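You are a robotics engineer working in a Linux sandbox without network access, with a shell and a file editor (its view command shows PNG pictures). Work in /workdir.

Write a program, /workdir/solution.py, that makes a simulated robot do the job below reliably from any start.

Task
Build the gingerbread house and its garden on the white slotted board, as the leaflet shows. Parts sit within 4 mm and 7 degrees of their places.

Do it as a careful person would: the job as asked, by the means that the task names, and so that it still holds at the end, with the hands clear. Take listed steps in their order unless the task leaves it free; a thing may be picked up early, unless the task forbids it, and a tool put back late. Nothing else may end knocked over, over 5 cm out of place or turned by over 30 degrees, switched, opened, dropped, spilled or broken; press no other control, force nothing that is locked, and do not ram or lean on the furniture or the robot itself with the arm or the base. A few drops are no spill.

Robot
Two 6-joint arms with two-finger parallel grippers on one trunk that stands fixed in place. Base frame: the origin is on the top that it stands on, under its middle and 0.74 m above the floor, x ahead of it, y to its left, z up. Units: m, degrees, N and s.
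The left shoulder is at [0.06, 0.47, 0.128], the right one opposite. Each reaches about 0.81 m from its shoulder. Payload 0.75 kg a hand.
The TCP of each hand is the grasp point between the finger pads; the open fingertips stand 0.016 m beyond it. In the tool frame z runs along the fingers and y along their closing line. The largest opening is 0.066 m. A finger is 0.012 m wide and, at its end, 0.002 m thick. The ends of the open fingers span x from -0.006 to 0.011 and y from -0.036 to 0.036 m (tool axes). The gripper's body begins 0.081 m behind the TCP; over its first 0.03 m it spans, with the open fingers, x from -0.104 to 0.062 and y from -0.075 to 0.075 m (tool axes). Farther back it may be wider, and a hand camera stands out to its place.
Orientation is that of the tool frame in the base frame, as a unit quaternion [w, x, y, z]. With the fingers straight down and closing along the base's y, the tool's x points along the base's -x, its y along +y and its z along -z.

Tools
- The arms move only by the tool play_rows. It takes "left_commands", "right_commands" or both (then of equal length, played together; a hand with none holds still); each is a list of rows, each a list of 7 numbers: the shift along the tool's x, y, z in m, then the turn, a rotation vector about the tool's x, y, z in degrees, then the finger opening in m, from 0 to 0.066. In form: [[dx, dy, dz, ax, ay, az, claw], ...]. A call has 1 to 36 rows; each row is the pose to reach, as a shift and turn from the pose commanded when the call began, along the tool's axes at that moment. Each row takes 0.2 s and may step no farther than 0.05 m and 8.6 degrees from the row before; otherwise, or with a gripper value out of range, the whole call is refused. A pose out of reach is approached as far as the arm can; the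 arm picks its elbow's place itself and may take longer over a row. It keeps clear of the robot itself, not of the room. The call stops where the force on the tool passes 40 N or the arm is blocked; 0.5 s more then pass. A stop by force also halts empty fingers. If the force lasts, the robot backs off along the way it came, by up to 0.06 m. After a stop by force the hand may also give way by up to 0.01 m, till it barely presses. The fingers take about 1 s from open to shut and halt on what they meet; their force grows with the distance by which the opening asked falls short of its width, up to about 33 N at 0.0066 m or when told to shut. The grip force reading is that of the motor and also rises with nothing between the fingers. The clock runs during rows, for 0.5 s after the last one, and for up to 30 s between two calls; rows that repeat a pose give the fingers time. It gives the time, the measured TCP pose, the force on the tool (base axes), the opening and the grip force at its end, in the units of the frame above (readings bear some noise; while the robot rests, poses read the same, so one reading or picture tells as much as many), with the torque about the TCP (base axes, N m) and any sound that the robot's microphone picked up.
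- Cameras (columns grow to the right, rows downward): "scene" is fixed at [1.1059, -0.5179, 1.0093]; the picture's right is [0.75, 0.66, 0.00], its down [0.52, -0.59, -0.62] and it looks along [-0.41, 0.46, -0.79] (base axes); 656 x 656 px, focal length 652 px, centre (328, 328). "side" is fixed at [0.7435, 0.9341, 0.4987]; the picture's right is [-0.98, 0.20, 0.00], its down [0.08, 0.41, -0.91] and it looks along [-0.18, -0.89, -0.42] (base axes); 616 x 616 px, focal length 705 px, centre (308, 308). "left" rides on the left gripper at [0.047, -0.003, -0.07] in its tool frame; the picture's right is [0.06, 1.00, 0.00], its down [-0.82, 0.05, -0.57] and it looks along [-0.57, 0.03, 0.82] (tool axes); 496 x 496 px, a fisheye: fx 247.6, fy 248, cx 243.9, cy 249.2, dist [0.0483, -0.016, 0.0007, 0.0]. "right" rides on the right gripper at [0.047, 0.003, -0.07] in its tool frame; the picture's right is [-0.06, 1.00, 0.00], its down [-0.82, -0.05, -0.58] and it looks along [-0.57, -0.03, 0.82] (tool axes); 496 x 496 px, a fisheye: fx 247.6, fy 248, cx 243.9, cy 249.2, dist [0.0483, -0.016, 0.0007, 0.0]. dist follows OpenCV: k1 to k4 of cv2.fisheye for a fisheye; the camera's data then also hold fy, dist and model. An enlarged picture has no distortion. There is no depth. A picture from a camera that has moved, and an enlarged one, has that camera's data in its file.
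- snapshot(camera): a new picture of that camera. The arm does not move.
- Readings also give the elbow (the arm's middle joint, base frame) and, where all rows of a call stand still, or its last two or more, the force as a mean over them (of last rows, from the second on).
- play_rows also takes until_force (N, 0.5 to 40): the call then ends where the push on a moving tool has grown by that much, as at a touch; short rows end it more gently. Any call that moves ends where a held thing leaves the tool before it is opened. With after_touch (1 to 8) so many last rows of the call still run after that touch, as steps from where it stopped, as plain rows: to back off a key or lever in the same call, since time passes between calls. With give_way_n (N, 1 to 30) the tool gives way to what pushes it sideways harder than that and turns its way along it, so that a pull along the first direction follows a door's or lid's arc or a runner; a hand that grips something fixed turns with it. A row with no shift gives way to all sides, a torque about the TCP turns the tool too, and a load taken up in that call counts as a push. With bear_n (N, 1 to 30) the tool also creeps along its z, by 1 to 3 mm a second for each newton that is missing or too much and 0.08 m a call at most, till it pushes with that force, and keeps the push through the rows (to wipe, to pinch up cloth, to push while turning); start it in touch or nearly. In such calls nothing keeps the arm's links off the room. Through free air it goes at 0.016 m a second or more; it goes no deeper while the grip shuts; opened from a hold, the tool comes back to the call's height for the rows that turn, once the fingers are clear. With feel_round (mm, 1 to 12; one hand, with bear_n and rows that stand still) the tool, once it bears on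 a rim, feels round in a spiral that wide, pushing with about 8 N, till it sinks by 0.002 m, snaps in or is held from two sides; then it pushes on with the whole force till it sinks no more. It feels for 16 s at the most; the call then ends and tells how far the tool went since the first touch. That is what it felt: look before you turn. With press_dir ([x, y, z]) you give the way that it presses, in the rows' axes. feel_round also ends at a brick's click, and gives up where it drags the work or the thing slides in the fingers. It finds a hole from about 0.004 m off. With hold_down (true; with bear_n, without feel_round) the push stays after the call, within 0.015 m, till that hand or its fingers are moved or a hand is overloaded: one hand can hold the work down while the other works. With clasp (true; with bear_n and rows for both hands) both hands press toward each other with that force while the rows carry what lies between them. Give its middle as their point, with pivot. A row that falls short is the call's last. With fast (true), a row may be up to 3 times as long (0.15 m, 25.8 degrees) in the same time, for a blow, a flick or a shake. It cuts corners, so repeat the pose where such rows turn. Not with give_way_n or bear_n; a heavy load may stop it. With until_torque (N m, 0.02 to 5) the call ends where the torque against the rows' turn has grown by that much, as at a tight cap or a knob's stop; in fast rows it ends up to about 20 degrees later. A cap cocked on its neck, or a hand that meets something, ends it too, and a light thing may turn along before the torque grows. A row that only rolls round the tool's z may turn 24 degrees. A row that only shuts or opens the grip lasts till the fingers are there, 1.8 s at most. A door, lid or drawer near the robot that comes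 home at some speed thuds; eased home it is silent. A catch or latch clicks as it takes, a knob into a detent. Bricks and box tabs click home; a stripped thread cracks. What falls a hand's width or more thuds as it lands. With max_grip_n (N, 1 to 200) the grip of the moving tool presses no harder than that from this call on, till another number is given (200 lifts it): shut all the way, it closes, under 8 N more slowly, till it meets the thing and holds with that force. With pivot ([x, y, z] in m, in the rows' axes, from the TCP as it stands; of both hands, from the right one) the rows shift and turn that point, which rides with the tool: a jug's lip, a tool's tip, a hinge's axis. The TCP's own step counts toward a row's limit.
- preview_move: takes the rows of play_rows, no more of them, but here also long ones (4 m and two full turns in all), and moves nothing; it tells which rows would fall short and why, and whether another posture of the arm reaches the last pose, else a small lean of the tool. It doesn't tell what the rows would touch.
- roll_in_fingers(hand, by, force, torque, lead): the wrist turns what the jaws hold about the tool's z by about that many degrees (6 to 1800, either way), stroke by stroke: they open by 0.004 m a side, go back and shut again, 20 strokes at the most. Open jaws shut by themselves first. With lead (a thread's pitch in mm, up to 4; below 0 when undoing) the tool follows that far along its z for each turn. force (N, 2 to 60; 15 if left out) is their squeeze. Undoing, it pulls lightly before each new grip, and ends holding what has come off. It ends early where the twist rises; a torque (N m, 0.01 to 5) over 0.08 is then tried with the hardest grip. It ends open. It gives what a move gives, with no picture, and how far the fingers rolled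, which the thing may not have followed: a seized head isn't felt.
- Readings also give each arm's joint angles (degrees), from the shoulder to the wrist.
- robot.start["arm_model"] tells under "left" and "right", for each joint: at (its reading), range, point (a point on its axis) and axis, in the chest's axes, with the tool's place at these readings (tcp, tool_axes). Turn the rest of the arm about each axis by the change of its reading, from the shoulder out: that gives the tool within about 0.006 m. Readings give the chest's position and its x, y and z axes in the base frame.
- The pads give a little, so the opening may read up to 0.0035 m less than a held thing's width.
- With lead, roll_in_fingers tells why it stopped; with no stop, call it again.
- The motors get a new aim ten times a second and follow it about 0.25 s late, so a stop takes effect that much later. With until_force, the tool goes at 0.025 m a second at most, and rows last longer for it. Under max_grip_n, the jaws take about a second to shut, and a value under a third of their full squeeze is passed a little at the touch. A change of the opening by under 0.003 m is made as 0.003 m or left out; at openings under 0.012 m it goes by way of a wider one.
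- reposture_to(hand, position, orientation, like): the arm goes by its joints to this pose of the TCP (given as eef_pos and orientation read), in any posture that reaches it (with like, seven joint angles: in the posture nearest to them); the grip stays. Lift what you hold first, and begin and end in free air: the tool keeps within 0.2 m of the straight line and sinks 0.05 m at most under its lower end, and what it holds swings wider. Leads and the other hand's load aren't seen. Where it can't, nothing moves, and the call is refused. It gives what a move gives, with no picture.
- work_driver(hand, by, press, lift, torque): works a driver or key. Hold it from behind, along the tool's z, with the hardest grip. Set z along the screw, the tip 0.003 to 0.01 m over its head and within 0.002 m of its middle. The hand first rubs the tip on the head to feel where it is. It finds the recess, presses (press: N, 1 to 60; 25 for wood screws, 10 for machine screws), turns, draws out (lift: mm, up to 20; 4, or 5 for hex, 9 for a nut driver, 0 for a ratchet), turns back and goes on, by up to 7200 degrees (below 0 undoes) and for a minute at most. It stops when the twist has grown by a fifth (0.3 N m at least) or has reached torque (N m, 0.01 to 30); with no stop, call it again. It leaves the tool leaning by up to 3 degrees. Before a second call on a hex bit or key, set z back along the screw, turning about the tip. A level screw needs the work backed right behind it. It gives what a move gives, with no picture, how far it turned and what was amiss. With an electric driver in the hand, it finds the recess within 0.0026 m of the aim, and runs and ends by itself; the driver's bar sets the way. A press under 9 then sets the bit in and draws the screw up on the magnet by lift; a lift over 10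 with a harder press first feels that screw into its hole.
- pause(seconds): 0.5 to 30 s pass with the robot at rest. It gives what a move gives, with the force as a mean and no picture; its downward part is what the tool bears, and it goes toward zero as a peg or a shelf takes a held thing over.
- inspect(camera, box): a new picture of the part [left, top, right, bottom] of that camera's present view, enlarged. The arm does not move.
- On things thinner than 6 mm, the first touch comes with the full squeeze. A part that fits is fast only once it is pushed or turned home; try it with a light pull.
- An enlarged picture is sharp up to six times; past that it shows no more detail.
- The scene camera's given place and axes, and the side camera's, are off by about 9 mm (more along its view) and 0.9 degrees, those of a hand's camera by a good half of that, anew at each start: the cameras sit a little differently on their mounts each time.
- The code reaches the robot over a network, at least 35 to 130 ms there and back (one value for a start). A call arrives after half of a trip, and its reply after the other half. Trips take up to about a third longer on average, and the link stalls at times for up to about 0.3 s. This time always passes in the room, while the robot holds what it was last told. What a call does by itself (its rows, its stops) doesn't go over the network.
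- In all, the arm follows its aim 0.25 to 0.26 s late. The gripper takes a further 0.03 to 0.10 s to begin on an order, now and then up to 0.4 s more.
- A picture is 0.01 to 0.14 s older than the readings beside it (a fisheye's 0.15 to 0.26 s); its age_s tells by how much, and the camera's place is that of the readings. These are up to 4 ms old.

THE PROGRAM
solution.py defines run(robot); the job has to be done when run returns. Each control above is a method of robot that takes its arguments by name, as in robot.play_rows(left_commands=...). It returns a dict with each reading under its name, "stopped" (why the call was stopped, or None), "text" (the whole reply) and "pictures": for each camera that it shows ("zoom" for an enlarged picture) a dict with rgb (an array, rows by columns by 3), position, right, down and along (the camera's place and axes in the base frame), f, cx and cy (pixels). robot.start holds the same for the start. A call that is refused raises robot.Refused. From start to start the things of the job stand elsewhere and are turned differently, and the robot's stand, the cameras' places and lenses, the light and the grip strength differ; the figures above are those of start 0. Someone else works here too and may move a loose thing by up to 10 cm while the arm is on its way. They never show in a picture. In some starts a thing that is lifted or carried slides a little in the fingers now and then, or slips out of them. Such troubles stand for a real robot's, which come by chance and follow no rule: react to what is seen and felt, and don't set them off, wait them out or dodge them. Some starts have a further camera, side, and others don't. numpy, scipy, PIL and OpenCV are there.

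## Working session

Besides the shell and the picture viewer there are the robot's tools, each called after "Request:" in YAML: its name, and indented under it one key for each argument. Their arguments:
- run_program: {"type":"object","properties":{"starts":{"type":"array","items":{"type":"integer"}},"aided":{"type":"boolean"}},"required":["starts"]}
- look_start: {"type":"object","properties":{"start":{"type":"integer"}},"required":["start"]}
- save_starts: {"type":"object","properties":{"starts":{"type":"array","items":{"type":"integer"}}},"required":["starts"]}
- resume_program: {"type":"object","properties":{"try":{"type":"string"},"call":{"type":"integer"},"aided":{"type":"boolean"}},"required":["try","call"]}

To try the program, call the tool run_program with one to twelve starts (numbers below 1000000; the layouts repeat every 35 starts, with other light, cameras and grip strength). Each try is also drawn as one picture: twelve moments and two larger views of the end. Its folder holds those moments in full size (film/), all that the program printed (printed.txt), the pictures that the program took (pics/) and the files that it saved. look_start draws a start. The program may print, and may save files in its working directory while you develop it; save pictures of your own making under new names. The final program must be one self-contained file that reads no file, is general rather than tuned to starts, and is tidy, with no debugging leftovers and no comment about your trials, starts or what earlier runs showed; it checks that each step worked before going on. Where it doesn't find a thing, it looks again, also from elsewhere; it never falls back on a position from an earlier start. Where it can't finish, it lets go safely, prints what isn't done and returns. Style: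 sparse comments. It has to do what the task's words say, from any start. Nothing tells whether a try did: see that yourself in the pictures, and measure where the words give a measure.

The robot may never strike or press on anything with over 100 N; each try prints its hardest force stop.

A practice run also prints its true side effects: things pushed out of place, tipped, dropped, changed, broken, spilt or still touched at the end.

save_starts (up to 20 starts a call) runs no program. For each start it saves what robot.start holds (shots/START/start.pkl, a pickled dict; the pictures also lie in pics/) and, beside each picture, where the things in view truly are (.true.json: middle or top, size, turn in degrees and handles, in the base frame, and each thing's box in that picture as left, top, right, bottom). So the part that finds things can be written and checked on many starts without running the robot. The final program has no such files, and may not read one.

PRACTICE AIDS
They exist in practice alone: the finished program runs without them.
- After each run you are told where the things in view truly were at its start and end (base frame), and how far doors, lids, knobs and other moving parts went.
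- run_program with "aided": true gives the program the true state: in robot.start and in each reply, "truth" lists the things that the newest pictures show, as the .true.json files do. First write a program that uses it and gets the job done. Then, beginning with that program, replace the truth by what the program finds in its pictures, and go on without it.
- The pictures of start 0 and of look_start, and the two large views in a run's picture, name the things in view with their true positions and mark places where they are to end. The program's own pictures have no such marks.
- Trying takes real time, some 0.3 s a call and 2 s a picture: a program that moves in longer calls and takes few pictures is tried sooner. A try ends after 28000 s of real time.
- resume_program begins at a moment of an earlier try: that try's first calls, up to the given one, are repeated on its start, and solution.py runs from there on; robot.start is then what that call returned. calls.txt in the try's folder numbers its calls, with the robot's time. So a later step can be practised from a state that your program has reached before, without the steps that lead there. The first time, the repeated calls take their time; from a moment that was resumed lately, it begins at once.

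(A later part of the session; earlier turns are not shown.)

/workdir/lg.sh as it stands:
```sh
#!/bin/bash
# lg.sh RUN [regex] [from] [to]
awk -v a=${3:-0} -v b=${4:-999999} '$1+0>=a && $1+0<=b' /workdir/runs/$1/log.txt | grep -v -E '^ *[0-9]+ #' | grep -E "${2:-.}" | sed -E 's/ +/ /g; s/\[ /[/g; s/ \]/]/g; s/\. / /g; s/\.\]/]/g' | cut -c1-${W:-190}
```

Request:
run_program:
  starts: [223,224,225,226,227,228,229,230,231,232,233,234]

```text
start 223: the program ran to its end; ended at 1300 s after 680 calls; force stops 0; side effects: gh pop blue on the floor; picture: runs/030_start223/film.png
truly, at the start (base frame, m): slotted house board middle [0.454, -0.016, 0.01], turned -176.0 degrees; gingerbread wall middle [0.406, -0.41, 0.041], turned 85.0 degrees; gingerbread wall middle [0.362, -0.23, 0.041], turned 85.0 degrees; gingerbread gable middle [0.419, -0.268, 0.056], turned 85.0 degrees; gingerbread gable middle [0.35, -0.372, 0.056], turned 85.0 degrees; chocolate door biscuit middle [0.462, -0.439, 0.034], turned 85.0 degrees; gingerbread roof middle [0.588, -0.421, 0.025], turned -5.0 degrees; gingerbread roof middle [0.552, -0.26, 0.026], turned 85.0 degrees; gingerbread ridge middle [0.477, -0.263, 0.026], turned 85.0 degrees; gingerbread chimney middle [0.466, -0.399, 0.031], turned -15.0 degrees; notched tree biscuit middle [0.386, 0.249, 0.047], turned 89.0 degrees; pointed tree biscuit middle [0.387, 0.359, 0.047], turned 89.0 degrees; gingerbread man middle [0.494, 0.302, 0.038], turned 89.0 degrees; snowman biscuit middle [0.495, 0.382, 0.037], turned 89.0 degrees; gingerbread fence middle [0.547, 0.22, 0.027], turned 89.0 degrees; gingerbread fence middle [0.546, 0.302, 0.027], turned 89.0 degrees
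truly, at the end (base frame, m): slotted house board middle [0.435, 0.13, 0.01], turned 179.0 degrees; gingerbread wall middle [0.493, 0.093, 0.042], turned 89.0 degrees; gingerbread wall middle [0.415, 0.095, 0.042], turned 89.0 degrees; gingerbread gable middle [0.453, 0.049, 0.057], turned 179.0 degrees; gingerbread gable middle [0.455, 0.14, 0.057], turned 179.0 degrees; chocolate door biscuit middle [0.455, 0.152, 0.035], turned -2.0 degrees; gingerbread roof middle [0.417, 0.094, 0.102], turned 89.0 degrees; gingerbread roof middle [0.492, 0.093, 0.102], turned 89.0 degrees; gingerbread ridge middle [0.454, 0.094, 0.113], turned 88.0 degrees; gingerbread chimney middle [0.454, 0.095, 0.138], turned 88.0 degrees; notched tree biscuit middle [0.339, 0.078, 0.048], turned 179.0 degrees; pointed tree biscuit middle [0.338, 0.077, 0.062], turned 89.0 degrees; gingerbread man middle [0.384, 0.163, 0.039], turned 179.0 degrees; snowman biscuit middle [0.329, 0.155, 0.038], turned -1.0 degrees; gingerbread fence middle [0.548, 0.305, 0.027], turned 90.0 degrees; gingerbread fence middle [0.546, 0.387, 0.027], turned 90.0 degrees
  File "solution.py", line 2243, in persist
    troubled(self, action, trouble)  #D
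    ~~~~~~~~^^^^^^^^^^^^^^^^^^^^^^^
  File "solution.py", line 2599, in troubled
    raise Abort()
<run_path>.Abort

start 224: the program ran to its end; ended at 1250 s after 660 calls; force stops 0; side effects: none; picture: runs/030_start224/film.png
truly, at the start (base frame, m): slotted house board middle [0.512, 0.039, 0.01], turned -92.0 degrees; gingerbread wall middle [0.458, -0.359, 0.041], turned 94.0 degrees; gingerbread wall middle [0.385, -0.187, 0.041], turned 94.0 degrees; gingerbread gable middle [0.447, -0.216, 0.056], turned 94.0 degrees; gingerbread gable middle [0.395, -0.33, 0.056], turned 94.0 degrees; chocolate door biscuit middle [0.517, -0.378, 0.034], turned 94.0 degrees; gingerbread roof middle [0.608, -0.407, 0.025], turned 76.0 degrees; gingerbread roof middle [0.604, -0.204, 0.026], turned 154.0 degrees; gingerbread ridge middle [0.504, -0.202, 0.026], turned 94.0 degrees; gingerbread chimney middle [0.513, -0.313, 0.031], turned 94.0 degrees; notched tree biscuit middle [0.397, 0.312, 0.047], turned 79.0 degrees; pointed tree biscuit middle [0.419, 0.42, 0.047], turned 79.0 degrees; gingerbread man middle [0.514, 0.344, 0.038], turned 79.0 degrees; snowman biscuit middle [0.53, 0.423, 0.037], turned 79.0 degrees; gingerbread fence middle [0.551, 0.253, 0.027], turned 79.0 degrees; gingerbread fence middle [0.567, 0.334, 0.027], turned 79.0 degrees
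truly, at the end (base frame, m): slotted house board middle [0.517, 0.04, 0.01], turned -86.0 degrees; gingerbread wall middle [0.553, 0.024, 0.042], turned -176.0 degrees; gingerbread wall middle [0.548, 0.101, 0.042], turned -176.0 degrees; gingerbread gable middle [0.596, 0.065, 0.057], turned 94.0 degrees; gingerbread gable middle [0.506, 0.059, 0.057], turned 94.0 degrees; chocolate door biscuit middle [0.493, 0.058, 0.035], turned -86.0 degrees; gingerbread roof middle [0.555, 0.025, 0.102], turned 4.0 degrees; gingerbread roof middle [0.548, 0.1, 0.102], turned -176.0 degrees; gingerbread ridge middle [0.551, 0.062, 0.113], turned -176.0 degrees; gingerbread chimney middle [0.55, 0.063, 0.138], turned 4.0 degrees; notched tree biscuit middle [0.579, -0.051, 0.048], turned -86.0 degrees; pointed tree biscuit middle [0.579, -0.052, 0.062], turned -176.0 degrees; gingerbread man middle [0.489, -0.014, 0.039], turned -86.0 degrees; snowman biscuit middle [0.502, -0.067, 0.038], turned 94.0 degrees; gingerbread fence middle [0.427, 0.123, 0.028], turned 94.0 degrees; gingerbread fence middle [0.436, -0.001, 0.028], turned -87.0 degrees
The house and its garden are built.

start 225: the program ran to its end; ended at 1552 s after 786 calls; force stops 0; side effects: none; picture: runs/030_start225/film.png
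truly, at the start (base frame, m): slotted house board middle [0.519, 0.002, 0.01], turned -168.0 degrees; gingerbread wall middle [0.485, -0.409, 0.041], turned 94.0 degrees; gingerbread wall middle [0.412, -0.239, 0.041], turned 94.0 degrees; gingerbread gable middle [0.474, -0.267, 0.056], turned 94.0 degrees; gingerbread gable middle [0.423, -0.381, 0.056], turned 94.0 degrees; chocolate door biscuit middle [0.545, -0.429, 0.034], turned 94.0 degrees; gingerbread roof middle [0.616, -0.385, 0.026], turned 94.0 degrees; gingerbread roof middle [0.621, -0.246, 0.026], turned -140.0 degrees; gingerbread ridge middle [0.531, -0.252, 0.026], turned 94.0 degrees; gingerbread chimney middle [0.35, -0.415, 0.012], turned -158.0 degrees; notched tree biscuit middle [0.44, 0.225, 0.047], turned 90.0 degrees; pointed tree biscuit middle [0.44, 0.335, 0.047], turned 90.0 degrees; gingerbread man middle [0.548, 0.28, 0.038], turned 90.0 degrees; snowman biscuit middle [0.548, 0.36, 0.037], turned 90.0 degrees; gingerbread fence middle [0.602, 0.198, 0.027], turned 90.0 degrees; gingerbread fence middle [0.602, 0.28, 0.027], turned 90.0 degrees
truly, at the end (base frame, m): slotted house board middle [0.517, 0.001, 0.01], turned -179.0 degrees; gingerbread wall middle [0.577, -0.033, 0.042], turned 91.0 degrees; gingerbread wall middle [0.498, -0.035, 0.042], turned 91.0 degrees; gingerbread gable middle [0.539, -0.079, 0.057], turned 1.0 degrees; gingerbread gable middle [0.537, 0.011, 0.057], turned -179.0 degrees; chocolate door biscuit middle [0.537, 0.024, 0.035], turned 1.0 degrees; gingerbread roof middle [0.575, -0.033, 0.102], turned 91.0 degrees; gingerbread roof middle [0.5, -0.034, 0.102], turned -89.0 degrees; gingerbread ridge middle [0.538, -0.033, 0.113], turned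 91.0 degrees; gingerbread chimney middle [0.538, -0.032, 0.138], turned -89.0 degrees; notched tree biscuit middle [0.423, -0.056, 0.048], turned -179.0 degrees; pointed tree biscuit middle [0.423, -0.056, 0.062], turned 91.0 degrees; gingerbread man middle [0.465, 0.032, 0.039], turned -179.0 degrees; snowman biscuit middle [0.411, 0.021, 0.038], turned 1.0 degrees; gingerbread fence middle [0.606, 0.086, 0.028], turned 1.0 degrees; gingerbread fence middle [0.481, 0.084, 0.028], turned -179.0 degrees
The house and its garden are built.

start 226: the program ran to its end; ended at 1345 s after 724 calls; force stops 0; side effects: none; picture: runs/030_start226/film.png
truly, at the start (base frame, m): slotted house board middle [0.539, 0.049, 0.01], turned 87.0 degrees; gingerbread wall middle [0.499, -0.359, 0.041], turned 92.0 degrees; gingerbread wall middle [0.434, -0.185, 0.041], turned 92.0 degrees; gingerbread gable middle [0.495, -0.216, 0.056], turned 92.0 degrees; gingerbread gable middle [0.438, -0.328, 0.056], turned 92.0 degrees; chocolate door biscuit middle [0.558, -0.381, 0.034], turned 92.0 degrees; gingerbread roof middle [0.65, -0.365, 0.026], turned 71.0 degrees; gingerbread roof middle [0.653, -0.157, 0.026], turned 3.0 degrees; gingerbread ridge middle [0.552, -0.204, 0.026], turned 92.0 degrees; gingerbread chimney middle [0.464, -0.222, 0.031], turned 91.0 degrees; notched tree biscuit middle [0.44, 0.275, 0.047], turned 90.0 degrees; pointed tree biscuit middle [0.44, 0.385, 0.047], turned 90.0 degrees; gingerbread man middle [0.548, 0.33, 0.038], turned 90.0 degrees; snowman biscuit middle [0.548, 0.41, 0.037], turned 90.0 degrees; gingerbread fence middle [0.602, 0.248, 0.027], turned 90.0 degrees; gingerbread fence middle [0.602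, 0.33, 0.027], turned 90.0 degrees
truly, at the end (base frame, m): slotted house board middle [0.526, 0.043, 0.01], turned 88.0 degrees; gingerbread wall middle [0.489, -0.014, 0.042], turned 178.0 degrees; gingerbread wall middle [0.492, 0.064, 0.042], turned 178.0 degrees; gingerbread gable middle [0.535, 0.023, 0.057], turned 88.0 degrees; gingerbread gable middle [0.445, 0.027, 0.057], turned 88.0 degrees; chocolate door biscuit middle [0.548, 0.022, 0.035], turned -92.0 degrees; gingerbread roof middle [0.491, -0.013, 0.102], turned 178.0 degrees; gingerbread roof middle [0.492, 0.062, 0.102], turned -2.0 degrees; gingerbread ridge middle [0.491, 0.025, 0.113], turned 178.0 degrees; gingerbread chimney middle [0.491, 0.025, 0.138], turned 178.0 degrees; notched tree biscuit middle [0.475, 0.14, 0.048], turned 88.0 degrees; pointed tree biscuit middle [0.475, 0.14, 0.062], turned -2.0 degrees; gingerbread man middle [0.56, 0.094, 0.039], turned 88.0 degrees; snowman biscuit middle [0.552, 0.149, 0.038], turned 88.0 degrees; gingerbread fence middle [0.606, -0.049, 0.028], turned 88.0 degrees; gingerbread fence middle [0.612, 0.076, 0.028], turned 88.0 degrees
The house and its garden are built.

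start 227: the program ran to its end; ended at 1430 s after 767 calls; force stops 0; side effects: none; picture: runs/030_start227/film.png
truly, at the start (base frame, m): slotted house board middle [0.53, 0.04, 0.01], turned 90.0 degrees; gingerbread wall middle [0.48, -0.353, 0.041], turned 90.0 degrees; gingerbread wall middle [0.42, -0.177, 0.041], turned 90.0 degrees; gingerbread gable middle [0.48, -0.21, 0.056], turned 90.0 degrees; gingerbread gable middle [0.42, -0.32, 0.056], turned 90.0 degrees; chocolate door biscuit middle [0.538, -0.377, 0.034], turned 90.0 degrees; gingerbread roof middle [0.631, -0.419, 0.023], turned -86.0 degrees; gingerbread roof middle [0.601, -0.187, 0.026], turned -80.0 degrees; gingerbread ridge middle [0.538, -0.2, 0.026], turned 90.0 degrees; gingerbread chimney middle [0.521, -0.419, 0.017], turned 0.0 degrees; notched tree biscuit middle [0.44, 0.275, 0.047], turned 90.0 degrees; pointed tree biscuit middle [0.44, 0.385, 0.047], turned 90.0 degrees; gingerbread man middle [0.548, 0.33, 0.038], turned 90.0 degrees; snowman biscuit middle [0.548, 0.41, 0.037], turned 90.0 degrees; gingerbread fence middle [0.602, 0.248, 0.027], turned 90.0 degrees; gingerbread fence middle [0.602, 0.33, 0.027], turned 90.0 degrees
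truly, at the end (base frame, m): slotted house board middle [0.517, 0.04, 0.01], turned 86.0 degrees; gingerbread wall middle [0.478, -0.016, 0.042], turned 176.0 degrees; gingerbread wall middle [0.484, 0.062, 0.042], turned 176.0 degrees; gingerbread gable middle [0.436, 0.026, 0.057], turned 86.0 degrees; gingerbread gable middle [0.526, 0.02, 0.057], turned 86.0 degrees; chocolate door biscuit middle [0.538, 0.019, 0.035], turned -95.0 degrees; gingerbread roof middle [0.479, -0.015, 0.102], turned -4.0 degrees; gingerbread roof middle [0.485, 0.06, 0.102], turned -4.0 degrees; gingerbread ridge middle [0.482, 0.023, 0.113], turned 176.0 degrees; gingerbread chimney middle [0.482, 0.023, 0.138], turned -4.0 degrees; notched tree biscuit middle [0.469, 0.139, 0.048], turned 86.0 degrees; pointed tree biscuit middle [0.469, 0.139, 0.062], turned -4.0 degrees; gingerbread man middle [0.553, 0.09, 0.039], turned 86.0 degrees; snowman biscuit middle [0.547, 0.145, 0.038], turned 86.0 degrees; gingerbread fence middle [0.595, -0.055, 0.028], turned 86.0 degrees; gingerbread fence middle [0.604, 0.069, 0.028], turned 86.0 degrees
The house and its garden are built.

start 228: the program ran to its end; ended at 1350 s after 707 calls; force stops 0; side effects: none; picture: runs/030_start228/film.png
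truly, at the start (base frame, m): slotted house board middle [0.488, -0.001, 0.01], turned 94.0 degrees; gingerbread wall middle [0.43, -0.403, 0.041], turned 90.0 degrees; gingerbread wall middle [0.37, -0.227, 0.041], turned 90.0 degrees; gingerbread gable middle [0.43, -0.26, 0.056], turned 90.0 degrees; gingerbread gable middle [0.37, -0.37, 0.056], turned 90.0 degrees; chocolate door biscuit middle [0.488, -0.427, 0.034], turned 90.0 degrees; gingerbread roof middle [0.573, -0.414, 0.026], turned -49.0 degrees; gingerbread roof middle [0.616, -0.221, 0.023], turned -85.0 degrees; gingerbread ridge middle [0.488, -0.25, 0.026], turned 90.0 degrees; gingerbread chimney middle [0.302, -0.422, 0.012], turned 175.0 degrees; notched tree biscuit middle [0.39, 0.225, 0.047], turned 90.0 degrees; pointed tree biscuit middle [0.39, 0.335, 0.047], turned 90.0 degrees; gingerbread man middle [0.498, 0.28, 0.038], turned 90.0 degrees; snowman biscuit middle [0.498, 0.36, 0.037], turned 90.0 degrees; gingerbread fence middle [0.552, 0.198, 0.027], turned 90.0 degrees; gingerbread fence middle [0.552, 0.28, 0.027], turned 90.0 degrees
truly, at the end (base frame, m): slotted house board middle [0.486, 0.002, 0.01], turned 87.0 degrees; gingerbread wall middle [0.448, -0.055, 0.042], turned 177.0 degrees; gingerbread wall middle [0.452, 0.023, 0.042], turned 177.0 degrees; gingerbread gable middle [0.405, -0.014, 0.057], turned 87.0 degrees; gingerbread gable middle [0.495, -0.018, 0.057], turned 87.0 degrees; chocolate door biscuit middle [0.508, -0.019, 0.035], turned -93.0 degrees; gingerbread roof middle [0.453, 0.021, 0.102], turned -3.0 degrees; gingerbread roof middle [0.448, -0.053, 0.102], turned 177.0 degrees; gingerbread ridge middle [0.45, -0.016, 0.113], turned 177.0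 degrees; gingerbread chimney middle [0.451, -0.016, 0.138], turned 177.0 degrees; notched tree biscuit middle [0.436, 0.1, 0.048], turned 87.0 degrees; pointed tree biscuit middle [0.436, 0.1, 0.062], turned -3.0 degrees; gingerbread man middle [0.521, 0.052, 0.039], turned 87.0 degrees; snowman biscuit middle [0.513, 0.107, 0.038], turned 87.0 degrees; gingerbread fence middle [0.572, 0.033, 0.028], turned 87.0 degrees; gingerbread fence middle [0.575, 0.095, 0.028], turned 87.0 degrees
The house and its garden are built.

start 229: the program ran to its end; ended at 1268 s after 656 calls; force stops 0; side effects: none; picture: runs/030_start229/film.png
truly, at the start (base frame, m): slotted house board middle [0.456, -0.022, 0.01], turned -166.0 degrees; gingerbread wall middle [0.461, -0.413, 0.041], turned 88.0 degrees; gingerbread wall middle [0.407, -0.236, 0.041], turned 88.0 degrees; gingerbread gable middle [0.466, -0.27, 0.056], turned 88.0 degrees; gingerbread gable middle [0.402, -0.379, 0.056], turned 88.0 degrees; chocolate door biscuit middle [0.519, -0.439, 0.034], turned 88.0 degrees; gingerbread roof middle [0.586, -0.467, 0.026], turned -111.0 degrees; gingerbread roof middle [0.598, -0.255, 0.026], turned 88.0 degrees; gingerbread ridge middle [0.524, -0.262, 0.026], turned 88.0 degrees; gingerbread chimney middle [0.521, -0.374, 0.031], turned 88.0 degrees; notched tree biscuit middle [0.384, 0.225, 0.047], turned 91.0 degrees; pointed tree biscuit middle [0.385, 0.335, 0.047], turned 89.0 degrees; gingerbread man middle [0.493, 0.278, 0.038], turned 89.0 degrees; snowman biscuit middle [0.494, 0.358, 0.037], turned 89.0 degrees; gingerbread fence middle [0.546, 0.196, 0.027], turned 89.0 degrees; gingerbread fence middle [0.547, 0.278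, 0.027], turned 89.0 degrees
truly, at the end (base frame, m): slotted house board middle [0.456, -0.021, 0.01], turned -174.0 degrees; gingerbread wall middle [0.519, -0.05, 0.042], turned 96.0 degrees; gingerbread wall middle [0.441, -0.058, 0.042], turned 96.0 degrees; gingerbread gable middle [0.484, -0.099, 0.057], turned -174.0 degrees; gingerbread gable middle [0.476, -0.009, 0.057], turned -174.0 degrees; chocolate door biscuit middle [0.474, 0.003, 0.035], turned -175.0 degrees; gingerbread roof middle [0.517, -0.05, 0.102], turned -84.0 degrees; gingerbread roof middle [0.443, -0.057, 0.102], turned 96.0 degrees; gingerbread ridge middle [0.48, -0.053, 0.113], turned 95.0 degrees; gingerbread chimney middle [0.481, -0.053, 0.138], turned -84.0 degrees; notched tree biscuit middle [0.367, -0.085, 0.048], turned -175.0 degrees; pointed tree biscuit middle [0.367, -0.085, 0.062], turned 96.0 degrees; gingerbread man middle [0.402, 0.006, 0.039], turned -174.0 degrees; snowman biscuit middle [0.349, -0.009, 0.038], turned 5.0 degrees; gingerbread fence middle [0.538, 0.071, 0.028], turned 6.0 degrees; gingerbread fence middle [0.414, 0.059, 0.028], turned -174.0 degrees
The house and its garden are built.

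start 230: the program ran to its end; ended at 1333 s after 681 calls; force stops 0; side effects: none; picture: runs/030_start230/film.png
truly, at the start (base frame, m): slotted house board middle [0.499, 0.026, 0.01], turned -167.0 degrees; gingerbread wall middle [0.452, -0.349, 0.041], turned 87.0 degrees; gingerbread wall middle [0.401, -0.17, 0.041], turned 87.0 degrees; gingerbread gable middle [0.459, -0.206, 0.056], turned 87.0 degrees; gingerbread gable middle [0.393, -0.313, 0.056], turned 87.0 degrees; chocolate door biscuit middle [0.508, -0.376, 0.034], turned 87.0 degrees; gingerbread roof middle [0.62, -0.351, 0.026], turned 21.0 degrees; gingerbread roof middle [0.592, -0.194, 0.026], turned 87.0 degrees; gingerbread ridge middle [0.517, -0.199, 0.026], turned 87.0 degrees; gingerbread chimney middle [0.512, -0.311, 0.031], turned 87.0 degrees; notched tree biscuit middle [0.42, 0.275, 0.047], turned 82.0 degrees; pointed tree biscuit middle [0.435, 0.384, 0.047], turned 82.0 degrees; gingerbread man middle [0.535, 0.315, 0.038], turned 82.0 degrees; snowman biscuit middle [0.545, 0.394, 0.037], turned 82.0 degrees; gingerbread fence middle [0.577, 0.226, 0.027], turned 82.0 degrees; gingerbread fence middle [0.588, 0.307, 0.027], turned 82.0 degrees
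truly, at the end (base frame, m): slotted house board middle [0.5, 0.029, 0.01], turned -177.0 degrees; gingerbread wall middle [0.56, -0.003, 0.042], turned 93.0 degrees; gingerbread wall middle [0.483, -0.008, 0.042], turned 93.0 degrees; gingerbread gable middle [0.524, -0.05, 0.057], turned -177.0 degrees; gingerbread gable middle [0.519, 0.04, 0.057], turned -177.0 degrees; chocolate door biscuit middle [0.518, 0.052, 0.035], turned -177.0 degrees; gingerbread roof middle [0.559, -0.004, 0.102], turned 93.0 degrees; gingerbread roof middle [0.484, -0.008, 0.102], turned 93.0 degrees; gingerbread ridge middle [0.522, -0.006, 0.113], turned 93.0 degrees; gingerbread chimney middle [0.522, -0.006, 0.138], turned 93.0 degrees; notched tree biscuit middle [0.408, -0.031, 0.048], turned -177.0 degrees; pointed tree biscuit middle [0.408, -0.032, 0.062], turned 93.0 degrees; gingerbread man middle [0.446, 0.057, 0.039], turned -177.0 degrees; snowman biscuit middle [0.393, 0.045, 0.038], turned 3.0 degrees; gingerbread fence middle [0.585, 0.117, 0.028], turned 3.0 degrees; gingerbread fence middle [0.46, 0.111, 0.028], turned -177.0 degrees
The house and its garden are built.

start 231: the program ran to its end; ended at 1135 s after 537 calls; force stops 0; side effects: gh chimney on the floor; picture: runs/030_start231/film.png
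truly, at the start (base frame, m): slotted house board middle [0.453, -0.002, 0.01], turned 91.0 degrees; gingerbread wall middle [0.441, -0.41, 0.041], turned 93.0 degrees; gingerbread wall middle [0.371, -0.237, 0.041], turned 93.0 degrees; gingerbread gable middle [0.433, -0.267, 0.056], turned 93.0 degrees; gingerbread gable middle [0.379, -0.38, 0.056], turned 93.0 degrees; chocolate door biscuit middle [0.5, -0.431, 0.034], turned 93.0 degrees; gingerbread roof middle [0.601, -0.445, 0.026], turned -10.0 degrees; gingerbread roof middle [0.6, -0.259, 0.026], turned -44.0 degrees; gingerbread ridge middle [0.49, -0.254, 0.026], turned 93.0 degrees; gingerbread chimney middle [0.647, -0.382, 0.012], turned 113.0 degrees; notched tree biscuit middle [0.391, 0.222, 0.047], turned 89.0 degrees; pointed tree biscuit middle [0.394, 0.332, 0.047], turned 89.0 degrees; gingerbread man middle [0.501, 0.275, 0.038], turned 89.0 degrees; snowman biscuit middle [0.503, 0.354, 0.037], turned 89.0 degrees; gingerbread fence middle [0.553, 0.191, 0.027], turned 89.0 degrees; gingerbread fence middle [0.555, 0.273, 0.027], turned 89.0 degrees
truly, at the end (base frame, m): slotted house board middle [0.443, -0.218, 0.01], turned 92.0 degrees; gingerbread wall middle [0.409, -0.278, 0.042], turned -178.0 degrees; gingerbread wall middle [0.407, -0.2, 0.042], turned -178.0 degrees; gingerbread gable middle [0.363, -0.24, 0.057], turned 92.0 degrees; gingerbread gable middle [0.453, -0.237, 0.057], turned 92.0 degrees; chocolate door biscuit middle [0.466, -0.238, 0.035], turned -89.0 degrees; gingerbread roof middle [0.408, -0.201, 0.102], turned 2.0 degrees; gingerbread roof middle [0.409, -0.276, 0.102], turned 2.0 degrees; gingerbread ridge middle [0.408, -0.238, 0.113], turned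 -178.0 degrees; gingerbread chimney middle [0.493, 0.016, -0.723], turned 139.0 degrees; notched tree biscuit middle [0.399, 0.406, 0.047], turned 87.0 degrees; pointed tree biscuit middle [0.405, 0.515, 0.047], turned 87.0 degrees; gingerbread man middle [0.51, 0.454, 0.038], turned 86.0 degrees; snowman biscuit middle [0.515, 0.534, 0.037], turned 86.0 degrees; gingerbread fence middle [0.559, 0.369, 0.027], turned 86.0 degrees; gingerbread fence middle [0.564, 0.45, 0.027], turned 86.0 degrees
  File "solution.py", line 2243, in persist
    troubled(self, action, trouble)  #D
    ~~~~~~~~^^^^^^^^^^^^^^^^^^^^^^^
  File "solution.py", line 2599, in troubled
    raise Abort()
<run_path>.Abort

start 232: the program ran to its end; ended at 1390 s after 704 calls; force stops 0; side effects: none; picture: runs/030_start232/film.png
truly, at the start (base frame, m): slotted house board middle [0.493, 0.029, 0.01], turned 9.0 degrees; gingerbread wall middle [0.473, -0.36, 0.041], turned 91.0 degrees; gingerbread wall middle [0.409, -0.185, 0.041], turned 91.0 degrees; gingerbread gable middle [0.47, -0.217, 0.056], turned 91.0 degrees; gingerbread gable middle [0.413, -0.328, 0.056], turned 91.0 degrees; chocolate door biscuit middle [0.532, -0.382, 0.034], turned 91.0 degrees; gingerbread roof middle [0.655, -0.405, 0.025], turned 176.0 degrees; gingerbread roof middle [0.62, -0.202, 0.026], turned -143.0 degrees; gingerbread ridge middle [0.528, -0.205, 0.026], turned 91.0 degrees; gingerbread chimney middle [0.518, -0.315, 0.031], turned 146.0 degrees; notched tree biscuit middle [0.438, 0.277, 0.047], turned 94.0 degrees; pointed tree biscuit middle [0.431, 0.386, 0.047], turned 94.0 degrees; gingerbread man middle [0.542, 0.339, 0.038], turned 94.0 degrees; snowman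 biscuit middle [0.537, 0.418, 0.037], turned 94.0 degrees; gingerbread fence middle [0.602, 0.26, 0.027], turned 94.0 degrees; gingerbread fence middle [0.596, 0.342, 0.027], turned 94.0 degrees
truly, at the end (base frame, m): slotted house board middle [0.496, 0.033, 0.01], turned 4.0 degrees; gingerbread wall middle [0.434, 0.064, 0.042], turned 95.0 degrees; gingerbread wall middle [0.512, 0.069, 0.042], turned -86.0 degrees; gingerbread gable middle [0.47, 0.112, 0.057], turned -176.0 degrees; gingerbread gable middle [0.477, 0.022, 0.057], turned -176.0 degrees; chocolate door biscuit middle [0.478, 0.01, 0.035], turned 4.0 degrees; gingerbread roof middle [0.51, 0.07, 0.102], turned -86.0 degrees; gingerbread roof middle [0.436, 0.063, 0.102], turned -85.0 degrees; gingerbread ridge middle [0.473, 0.067, 0.113], turned -86.0 degrees; gingerbread chimney middle [0.474, 0.066, 0.138], turned 94.0 degrees; notched tree biscuit middle [0.587, 0.095, 0.048], turned 4.0 degrees; pointed tree biscuit middle [0.587, 0.095, 0.062], turned 94.0 degrees; gingerbread man middle [0.55, 0.005, 0.039], turned 5.0 degrees; snowman biscuit middle [0.603, 0.019, 0.038], turned 4.0 degrees; gingerbread fence middle [0.412, -0.057, 0.028], turned 4.0 degrees; gingerbread fence middle [0.536, -0.048, 0.028], turned -176.0 degrees
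The house and its garden are built.

start 233: the program ran to its end; ended at 1637 s after 864 calls; force stops 0; side effects: none; picture: runs/030_start233/film.png
truly, at the start (base frame, m): slotted house board middle [0.479, -0.032, 0.01], turned 91.0 degrees; gingerbread wall middle [0.47, -0.418, 0.041], turned 91.0 degrees; gingerbread wall middle [0.409, -0.242, 0.041], turned 91.0 degrees; gingerbread gable middle [0.469, -0.275, 0.056], turned 91.0 degrees; gingerbread gable middle [0.41, -0.385, 0.056], turned 91.0 degrees; chocolate door biscuit middle [0.529, -0.441, 0.034], turned 91.0 degrees; gingerbread roof middle [0.633, -0.42, 0.026], turned -79.0 degrees; gingerbread roof middle [0.601, -0.254, 0.026], turned 91.0 degrees; gingerbread ridge middle [0.527, -0.264, 0.026], turned 91.0 degrees; gingerbread chimney middle [0.563, -0.452, 0.031], turned -155.0 degrees; notched tree biscuit middle [0.428, 0.245, 0.047], turned 75.0 degrees; pointed tree biscuit middle [0.456, 0.351, 0.047], turned 75.0 degrees; gingerbread man middle [0.546, 0.27, 0.038], turned 75.0 degrees; snowman biscuit middle [0.567, 0.347, 0.037], turned 75.0 degrees; gingerbread fence middle [0.577, 0.177, 0.027], turned 75.0 degrees; gingerbread fence middle [0.599, 0.256, 0.027], turned 75.0 degrees
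truly, at the end (base frame, m): slotted house board middle [0.476, -0.031, 0.01], turned 85.0 degrees; gingerbread wall middle [0.436, -0.087, 0.042], turned 175.0 degrees; gingerbread wall middle [0.443, -0.009, 0.042], turned 175.0 degrees; gingerbread gable middle [0.394, -0.044, 0.057], turned 85.0 degrees; gingerbread gable middle [0.484, -0.052, 0.057], turned 85.0 degrees; chocolate door biscuit middle [0.497, -0.053, 0.035], turned -95.0 degrees; gingerbread roof middle [0.436, -0.085, 0.102], turned -5.0 degrees; gingerbread roof middle [0.444, -0.011, 0.102], turned 175.0 degrees; gingerbread ridge middle [0.44, -0.048, 0.113], turned 175.0 degrees; gingerbread chimney middle [0.441, -0.048, 0.138], turned 175.0 degrees; notched tree biscuit middle [0.43, 0.068, 0.048], turned 85.0 degrees; pointed tree biscuit middle [0.43, 0.067, 0.062], turned -5.0 degrees; gingerbread man middle [0.513, 0.018, 0.039], turned 85.0 degrees; snowman biscuit middle [0.507, 0.072, 0.038], turned 86.0 degrees; gingerbread fence middle [0.569, 0.059, 0.028], turned 85.0 degrees; gingerbread fence middle [0.551, -0.128, 0.028], turned -95.0 degrees
The house and its garden are built.

start 234: the program ran to its end; ended at 1345 s after 691 calls; force stops 0; side effects: none; picture: runs/030_start234/film.png
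truly, at the start (base frame, m): slotted house board middle [0.49, 0.061, 0.01], turned -172.0 degrees; gingerbread wall middle [0.508, -0.366, 0.041], turned 97.0 degrees; gingerbread wall middle [0.427, -0.199, 0.041], turned 97.0 degrees; gingerbread gable middle [0.491, -0.224, 0.056], turned 97.0 degrees; gingerbread gable middle [0.445, -0.341, 0.056], turned 97.0 degrees; chocolate door biscuit middle [0.569, -0.383, 0.034], turned 97.0 degrees; gingerbread roof middle [0.664, -0.364, 0.026], turned -120.0 degrees; gingerbread roof middle [0.651, -0.142, 0.026], turned 37.0 degrees; gingerbread ridge middle [0.547, -0.207, 0.026], turned 97.0 degrees; gingerbread chimney middle [0.548, -0.333, 0.031], turned 127.0 degrees; notched tree biscuit middle [0.44, 0.275, 0.047], turned 90.0 degrees; pointed tree biscuit middle [0.44, 0.385, 0.047], turned 90.0 degrees; gingerbread man middle [0.548, 0.33, 0.038], turned 90.0 degrees; snowman biscuit middle [0.548, 0.41, 0.037], turned 90.0 degrees; gingerbread fence middle [0.602, 0.248, 0.027], turned 90.0 degrees; gingerbread fence middle [0.602, 0.33, 0.027], turned 90.0 degrees
truly, at the end (base frame, m): slotted house board middle [0.49, 0.062, 0.01], turned 179.0 degrees; gingerbread wall middle [0.548, 0.025, 0.042], turned 89.0 degrees; gingerbread wall middle [0.47, 0.027, 0.042], turned 89.0 degrees; gingerbread gable middle [0.508, -0.019, 0.057], turned 179.0 degrees; gingerbread gable middle [0.51, 0.071, 0.057], turned 179.0 degrees; chocolate door biscuit middle [0.511, 0.084, 0.035], turned -1.0 degrees; gingerbread roof middle [0.547, 0.025, 0.102], turned -91.0 degrees; gingerbread roof middle [0.472, 0.027, 0.102], turned 89.0 degrees; gingerbread ridge middle [0.51, 0.026, 0.113], turned 89.0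 degrees; gingerbread chimney middle [0.51, 0.027, 0.138], turned 89.0 degrees; notched tree biscuit middle [0.394, 0.009, 0.048], turned 179.0 degrees; pointed tree biscuit middle [0.394, 0.008, 0.062], turned 89.0 degrees; gingerbread man middle [0.439, 0.095, 0.039], turned 179.0 degrees; snowman biscuit middle [0.385, 0.086, 0.038], turned -1.0 degrees; gingerbread fence middle [0.457, 0.146, 0.028], turned 179.0 degrees; gingerbread fence middle [0.582, 0.144, 0.028], turned -1.0 degrees
The house and its garden are built.
```

```bash
cd /workdir; for r in runs/030_*; do echo $r; W=190 ./lg.sh ${r#runs/} 'TROUBLE|UNBUILT|DONE|CENTRE|creep|centred'; done
```

```text
runs/030_start223
1647 TROUBLE step Missing(<<run_path>.Body object at 0x7fea8eae0f50>) blue lollipop call 459 at ['step', 'fetch', 'pick']
1751 TROUBLE step Interrupted('no blue lollipop is to be found') call 504 at ['step']
1850 TROUBLE step Interrupted('no blue lollipop is to be found') call 548 at ['step']
1941 TROUBLE step Interrupted('no blue lollipop is to be found') call 592 at ['step']
2040 TROUBLE step Interrupted('no blue lollipop is to be found') call 636 at ['step']
2148 TROUBLE step Interrupted('no blue lollipop is to be found') call 680 at ['step']
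runs/030_start224
2110 DONE [] [19, 4, 16]
runs/030_start225
2346 DONE [] [10, 9, 29]
runs/030_start226
2298 DONE [] [6, 7, 13]
runs/030_start227
1164 TROUBLE step Interrupted('stopped in row 6 (right hand): the held thing left the tool; the commanded pose is now the measured one') call 339 at ['step', 'fetch', 'pick', 'carry', 'move'
2229 DONE [] [10, 3, 16]
runs/030_start228
2153 DONE [] [9, 7, 18]
runs/030_start229
2104 DONE [] [9, 7, 24]
runs/030_start230
 448 TROUBLE dock Interrupted('the board has been moved') call 101 at ['dock', 'slide', 'push', 'verify']
2298 DONE [] [10, 5, 26]
runs/030_start231
1140 TROUBLE step Missing(<<run_path>.Body object at 0x7f7e762d8ed0>) chimney call 287 at ['step', 'fetch', 'set_aside', 'pick']
1311 TROUBLE step Interrupted('no chimney is to be found') call 337 at ['step']
1530 TROUBLE step Interrupted('no chimney is to be found') call 387 at ['step']
1711 TROUBLE step Interrupted('no chimney is to be found') call 437 at ['step']
1850 TROUBLE step Interrupted('no chimney is to be found') call 487 at ['step']
1975 TROUBLE step Interrupted('no chimney is to be found') call 537 at ['step']
runs/030_start232
2193 DONE [] [13, 2, 13]
runs/030_start233
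1055 CENTRE [-2.5 0.8 0.1 0 -0.2 0.1] right 0.90 [0 0 75]
1065 creep [-2.8 1 0.3 -0.1 -0.4 0.1]
1068 centred 1.00 -4.02 [1.9 -3.4 1 -0.2 0.1 0.1] 27.60 0.00
1074 creep [-0.5 0.5 0.1 0.6 -0.3 0.3]
1964 TROUBLE step Awkward('the blue lollipop does not go in') call 569 at ['step', 'fit_in']
2010 TROUBLE step Missing(<<run_path>.Body object at 0x7fe9c6798f50>) blue lollipop call 586 at ['recover', 'stow', 'lay', 'release']
2628 DONE [] [23, 8, 16]
runs/030_start234
2288 DONE [] [6, 12, 23]
```

```bash
cd /workdir && W=210 ./lg.sh 030_start231 'FETCH|ASIDE|gripped|again|find|observe|TROUBLE|RESULT ridge' 1080 1165; grep -E 'find chimney' runs/030_start231/log.txt | head -3; echo; W=210 ./lg.sh 030_start223 'FETCH|ASIDE|gripped|again|find|observe|TROUBLE|RESULT|display' 1560 1665
```

```text
1112 observe hs share 0.87 2180 | ridge 0.80/266 [1 -0 -1.4 0.1 0.3 0.3] rec 49
1112 RESULT ridge [1 -0 -1.4 0.1 0.3 0.3] 0
1117 observe h share 0.87 1068 rec 50
1123 observe h share 0.87 618 rec 51
1126 observe hhs share 0.86 2869 | ridge 0.78/294 [1.2 0.7 -1.2 1.3 0.1 0.1] rec 52
1128 FETCH chimney 11.42 8.13 [0 0 24] tilt 100.00
1128 ASIDE chimney 8.13 table [260 -520 12.6] tilt 110.00 [0 0 18]
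1140 observe h share 0.66 255 ground 0.98 wider 1 1 3 | chimney 0.08/92 [-1.8 0.2 -0.4 0.9 0.2 0.7] rec 53
1140 TROUBLE step Missing(<<run_path>.Body object at 0x7f7e762d8ed0>) chimney call 287 at ['step', 'fetch', 'set_aside', 'pick']
1149 observe s share 0.90 1162 rec 54
1155 observe ssss share 0.93 5312 rec 55
1163 observe h share 0.90 547 rec 56
  79  find chimney 1.10 [ 619.8 -383.4   12.4   55.7   86.    85.7] 89.66
1170  find chimney -0.04 [ 447.1 -225.    40.4   12.   137.1  107.3] 103.95
1193  find chimney 0.12 [ 399.7 -229.2  120.6    0.7    7.8 -179.1] 4.99

1566 observe hs share 0.87 1986 | snowman 0.86/123 [-0 -0.3 0.4 0.2 -0.7 0] rec 83
1566 RESULT snowman [-0 -0.3 0.4 0.2 -0.7 0] 0
1566 FETCH man 1.01 inf [6 0 45.2] tilt 20.00
1575 observe h share 0.95 631 | man 0.93/70 [0.2 -0.2 0 -0.1 -0 -0] rec 84
1579 gripped 7.30 22.10 [-0.7 0.7 0.5 0 0.1 0]
1609 observe hs share 0.87 1947 | man 0.80/67 [0.2 -0.1 -0.5 -0.3 -0.3 -0] rec 85
1628 observe hs share 0.86 2194 | man 0.88/58 [-0.2 -0.1 0.1 -0.2 -0.2 -0.1] rec 86
1629 RESULT man [-0.2 -0.1 0.1 -0.2 -0.2 -0.1] 0
1633 FETCH blue lollipop 13.33 14.65 [1.5 0.87 50.5] tilt 60.00
1643 observe h share 0.96 129 | blue lollipop 0.92/50 [7.4 8.3 -0.6 8.3 -8.2 -0.6] rec 87
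1645 gripped 0.00 15.90 [-1.6 -2 -0 0.3 -0.3 0.3]
1647 TROUBLE step Missing(<<run_path>.Body object at 0x7fea8eae0f50>) blue lollipop call 459 at ['step', 'fetch', 'pick']
1651 observe s share 0.83 1141 rec 88
1656 observe ssss share 0.91 5361 rec 89
1660 observe h share 0.87 555 rec 90
1664 observe h share 0.93 497 rec 91
```

```bash
cd /workdir && cat show.py | head -40
```

```text
# show.py RUN size N[:view] ... : overlays of recorded fits
from dev import *
ims=[]; size=int(sys.argv[2])
for a in sys.argv[3:]:
    raw=a.endswith('r'); a=a.rstrip('r'); run=sys.argv[1]
    if '/' in a: run,a=a.split('/')
    V,B,A,d=rec(run,int(a.split(':')[0]))
    for v in (V if ':' not in a else [V[int(a.split(':')[1])]]):
        im=draw(v,[] if raw else B+[],B+(A if not v.shade else []),sp=5); cv2.putText(im,a,(8,40),0,1.3,(0,255,255),3); ims.append(im)
mont(ims,min(len(ims),1980//size),'v/a.png',size)
```

```bash
cd /workdir && W=210 ./lg.sh 030_start231 '.' 60 330 | cut -c1-210 | head -60; python3 show.py 030_start231 640 53 54 030_start223/87
```

```text
 64 observe h share 0.80 914 | tool 0.00/0 [1 4.9 0 1 -0.1 -0.3] rec 4
 71 find roof 1.16 [588 -438.3 14.4 -0.4 -2.9 170] 2.01
 76 find roof 1.23 [588 -253.3 14.9 -0.3 -0 -44.8] 0.36
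 79 find chimney 1.10 [619.8 -383.4 12.4 55.7 86 85.7] 89.66
 79 seek [493.45 -311.9 11.7] ['blue lollipop', 'red lollipop', 'green lollipop'] rec 5
 104 observe h share 0.93 806 | tool 0.00/0 [13 1.6 -3 3 1.1 -3.6] rec 6
 112 observe h share 0.81 747 rec 7
 119 find blue lollipop 1.31 [363.4 341.6 19.6 95.9 62.3 -81.9] 99.94
 124 find red lollipop 1.32 [498.7 381 23.8 -99.6 69.8 85] 104.13
 129 find green lollipop 1.36 [336.3 420.7 3.4 -6.1 80.7 -7] 80.89
 129 seek [464.46 281.71 30.85] [] rec 8
 144 CHECKPOINT survey call 30 cpu 36 robot t 82.30
 149 bench right 4.34 [425 -215 0 0 0 90]
 172 bench left 4.73 [425 175 0 0 0 90]
 174 ASIDE red lollipop 31.25 table [260 220 7.33] tilt 80.00 [-1.97 0 51.85]
 195 observe h share 0.81 537 | red lollipop 0.85/65 [1.8 -0 -0.7 -0.3 -1.5 0] rec 9
 199 gripped 18.30 25.90 [-0.6 -0.9 1.1 0.1 -0.2 0.2]
 232 observe hs share 0.84 421 | red lollipop 0.75/103 [-1.5 -2.7 0.5 -2.5 1.6 -0.3] rec 10
 255 observe hs share 0.91 674 | red lollipop 0.79/166 [-0.2 -1.8 -0.4 -0.1 1 -0.2] rec 11
 259 ASIDE green lollipop 35.34 table [260 320 7.33] tilt 70.00 [-1.63 0.94 52.18]
 277 observe h share 0.88 382 | green lollipop 0.68/54 [5.2 -0.3 -0.5 1.2 -5.9 0.1] rec 12
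 281 gripped 19.20 25.50 [-1.8 0.1 1.4 0.1 -0.2 0.2]
 302 observe hs share 0.90 248 | green lollipop 0.91/30 [-0.1 -1.4 -1.1 0.4 0.4 -0.8] rec 13
 320 observe hs share 0.90 559 | green lollipop 0.88/97 [-1 -3.3 -0.8 -4.2 1.5 -0.5] rec 14
 320 PUSH garden rack [464.1 281.4 0 0 0 -1.7] to [465 468 0 0 0 -0.5] 4.33 ('left', array([-0., -120]), array([-13.3, -13.3, -89.3]), array([5.68, 186.55]))
```

View /workdir/v/a.png

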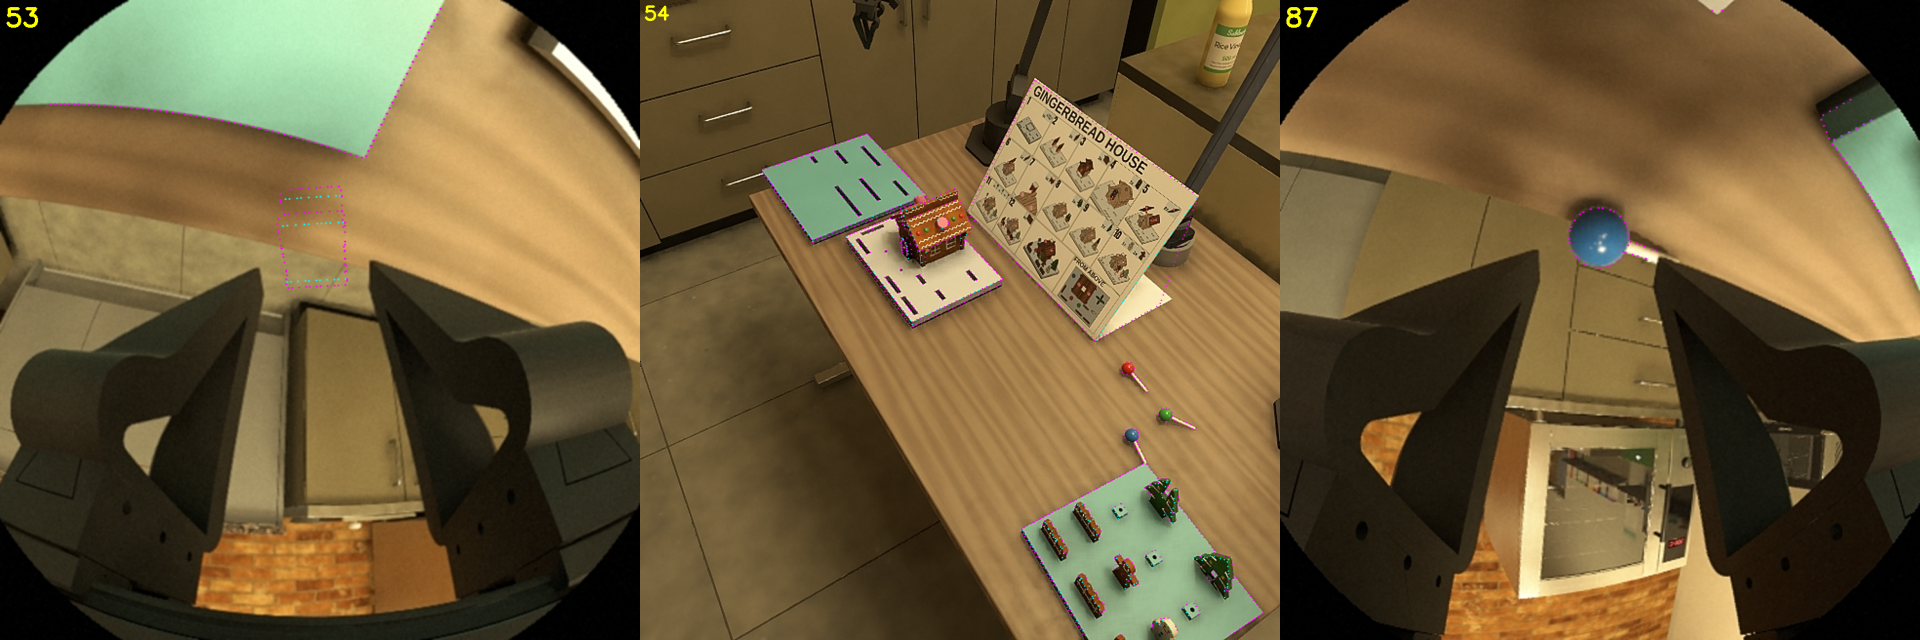

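```bash
cd /workdir && W=230 ./lg.sh 030_start231 'PUSH|find|seek|audit|ASIDE|FETCH|chimney|pushed' 330 1128 | head -40; echo; W=230 ./lg.sh 030_start223 'PUSH|find|seek|audit|ASIDE|blue|pushed' 0 1634 | head -60
```

```text
 356 pushed [5.68 186.55] [6.96 185.77 0.14] [5.2, -8.9, -0.1]
 401 find blue lollipop 1.38 [353.3 352.5 2.9 72.5 52.5 -79.1] 80.66
 401 seek [350.38 314.13 14.57] [] rec 19
 413 PUSH house rack [464.1 -313.7 0 0 0 2.8] to [465 -520 0 0 0 0.8] 2.61 ('right', array([13.5, 140]), array([0., 0., 180]), array([-0.87, -206.34]))
 450 pushed [-0.87 -206.34] [1.85 -203.87 -1.42] [8.1, 8.9, -2.8]
 461 PUSH board [443.9 4.5 0 0 0 90.9] to [425 -215 0 0 0 90] 1.21 ('left', array([135., -10]), array([-21.9, -0 , 178.7]), array([-4.07, -110.08]))
 496 pushed [-4.07 -110.08] [-2.91 -108.42 -3.13] [-7.2, 15.2, -0.1]
 509 PUSH board [434.7 -104.6 0 0 0 89] to [425 -215 0 0 0 90] 2.49 ('left', array([135., -10]), array([36 , 14.4, -90.9]), array([-13.57, -110.01]))
 540 pushed [-13.57 -110.01] [-11.24 -108.81 0.27] [-5.4, 19.3, 4.5]
 560 FETCH wall 0.00 inf [0 0 51] tilt 0.00
 628 FETCH wall 0.00 inf [0 0 51] tilt 0.00
 696 FETCH gable 0.02 inf [0 0 52] tilt 0.00
 774 FETCH gable 0.02 inf [0 0 52] tilt 0.00
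 830 FETCH door 4.51 inf [0 1.5 38] tilt 18.00
 902 FETCH roof 2.77 inf [0 0 15] tilt 20.00
 979 FETCH roof 1.38 inf [0 0 15] tilt 0.00
1036 FETCH ridge 2.03 inf [18 0 36] tilt 0.00
1128 FETCH chimney 11.42 8.13 [0 0 24] tilt 100.00
1128 ASIDE chimney 8.13 table [260 -520 12.6] tilt 110.00 [0 0 18]

 100 find roof 1.28 [587.1 -423 13.2 -0.6 12.1 -5] 12.12
 107 find roof 1.30 [553.3 -262.8 14.9 0.1 0.2 85.2] 0.31
 113 find chimney 1.24 [469 -402 15.2 -5.3 -2.3 74.7] 5.43
 113 seek [485.15 -331.12 11.7] ['blue lollipop', 'red lollipop', 'green lollipop'] rec 5
 152 find blue lollipop 1.32 [667.6 299.4 3.2 74.7 50.3 -78.5] 81.26
 166 find red lollipop 1.35 [383.8 112.9 3.9 -92.9 30 99.3] 82.21
 184 find green lollipop 1.32 [355.4 246.8 3.2 87.7 50.5 -109.3] 81.80
 184 seek [467.01 300.41 30.85] [] rec 8
 212 PUSH garden rack [467.1 300 0 0 0 -0.7] to [465 388 0 0 0 -0.2] 0.86 ('left', array([-0., -120]), array([-11 , -11 , 89.5]), array([1.08, 87.98]))
 247 pushed [1.08 87.98] [0.86 86.9 -0.76] [8.2, -11.4, -1.7]
 288 find green lollipop 1.30 [352.9 248.6 2.7 84.3 53.1 -107.6] 81.24
 288 seek [336.05 223.16 8.05] [] rec 13
 343 PUSH house rack [455.2 -328.5 0 0 0 -4.9] to [465 -468 0 0 0 -1.5] 0.72 ('right', array([-27., 140]), array([11 , -11 , -89.5]), array([2.66, -139.79]))
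 365 pushed [2.66 -139.79] [4.09 -142.84 -0.47] [6.7, 9.8, -2.9]
 375 PUSH board [455.2 -18.3 0 -0 -0 -175.7] to [425 -190 0 -0 -0 -180] 3.92 ('left', array([-27., -100]), array([36 , 14.4, -90.9]), array([-23.33, -172.73]))
 427 pushed [-23.33 -172.73] [-18.19 -171.54 1.2] [-8.1, 21.1, 4.1]
 439 PUSH board [443 -189.5 0 -0 -0 -173.3] to [425 -190 0 -0 -0 -180] 2.80 ('right', array([-135., 70]), array([-9.4, 9.4, -89.6]), array([-18.83, -8.67]))
 465 pushed [-18.83 -8.67] [-17.64 -13.24 1.36] [16.0, 6.4, -0.2]
1073 audit fence 0.08 71.00 0.87 0.11
1080 ASIDE red lollipop 30.71 table [230 200 7.33] tilt 70.00 [-1.82 -0.49 52.18]
1131 ASIDE green lollipop 30.99 table [280 300 7.33] tilt 70.00 [-1.82 -0.49 52.18]
1177 PUSH board [429.7 -191.1 0 -0 -0 -175.8] to [425 130 0 -0 -0 -180] 4.98 ('right', array([13.5, 100]), array([10.2, -36 , -82.7]), array([-3.4 , 160.53]))
1210 pushed [-3.4 160.53] [-2.86 159.4 -3.32] [-8.7, -13.4, 2.9]
1219 PUSH board [432.1 -32 -0 0 0 179.5] to [425 130 0 -0 -0 -180] 4.28 ('right', array([0., 100]), array([35.2, -35.2, -84.9]), array([1.4 , 162.16]))
1254 pushed [1.4 162.16] [6.22 161.1 -3.83] [-8.0, -12.5, 0.6]
1633 FETCH blue lollipop 13.33 14.65 [1.5 0.87 50.5] tilt 60.00
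<run_path>.Interrupted: no blue lollipop is to be found
```

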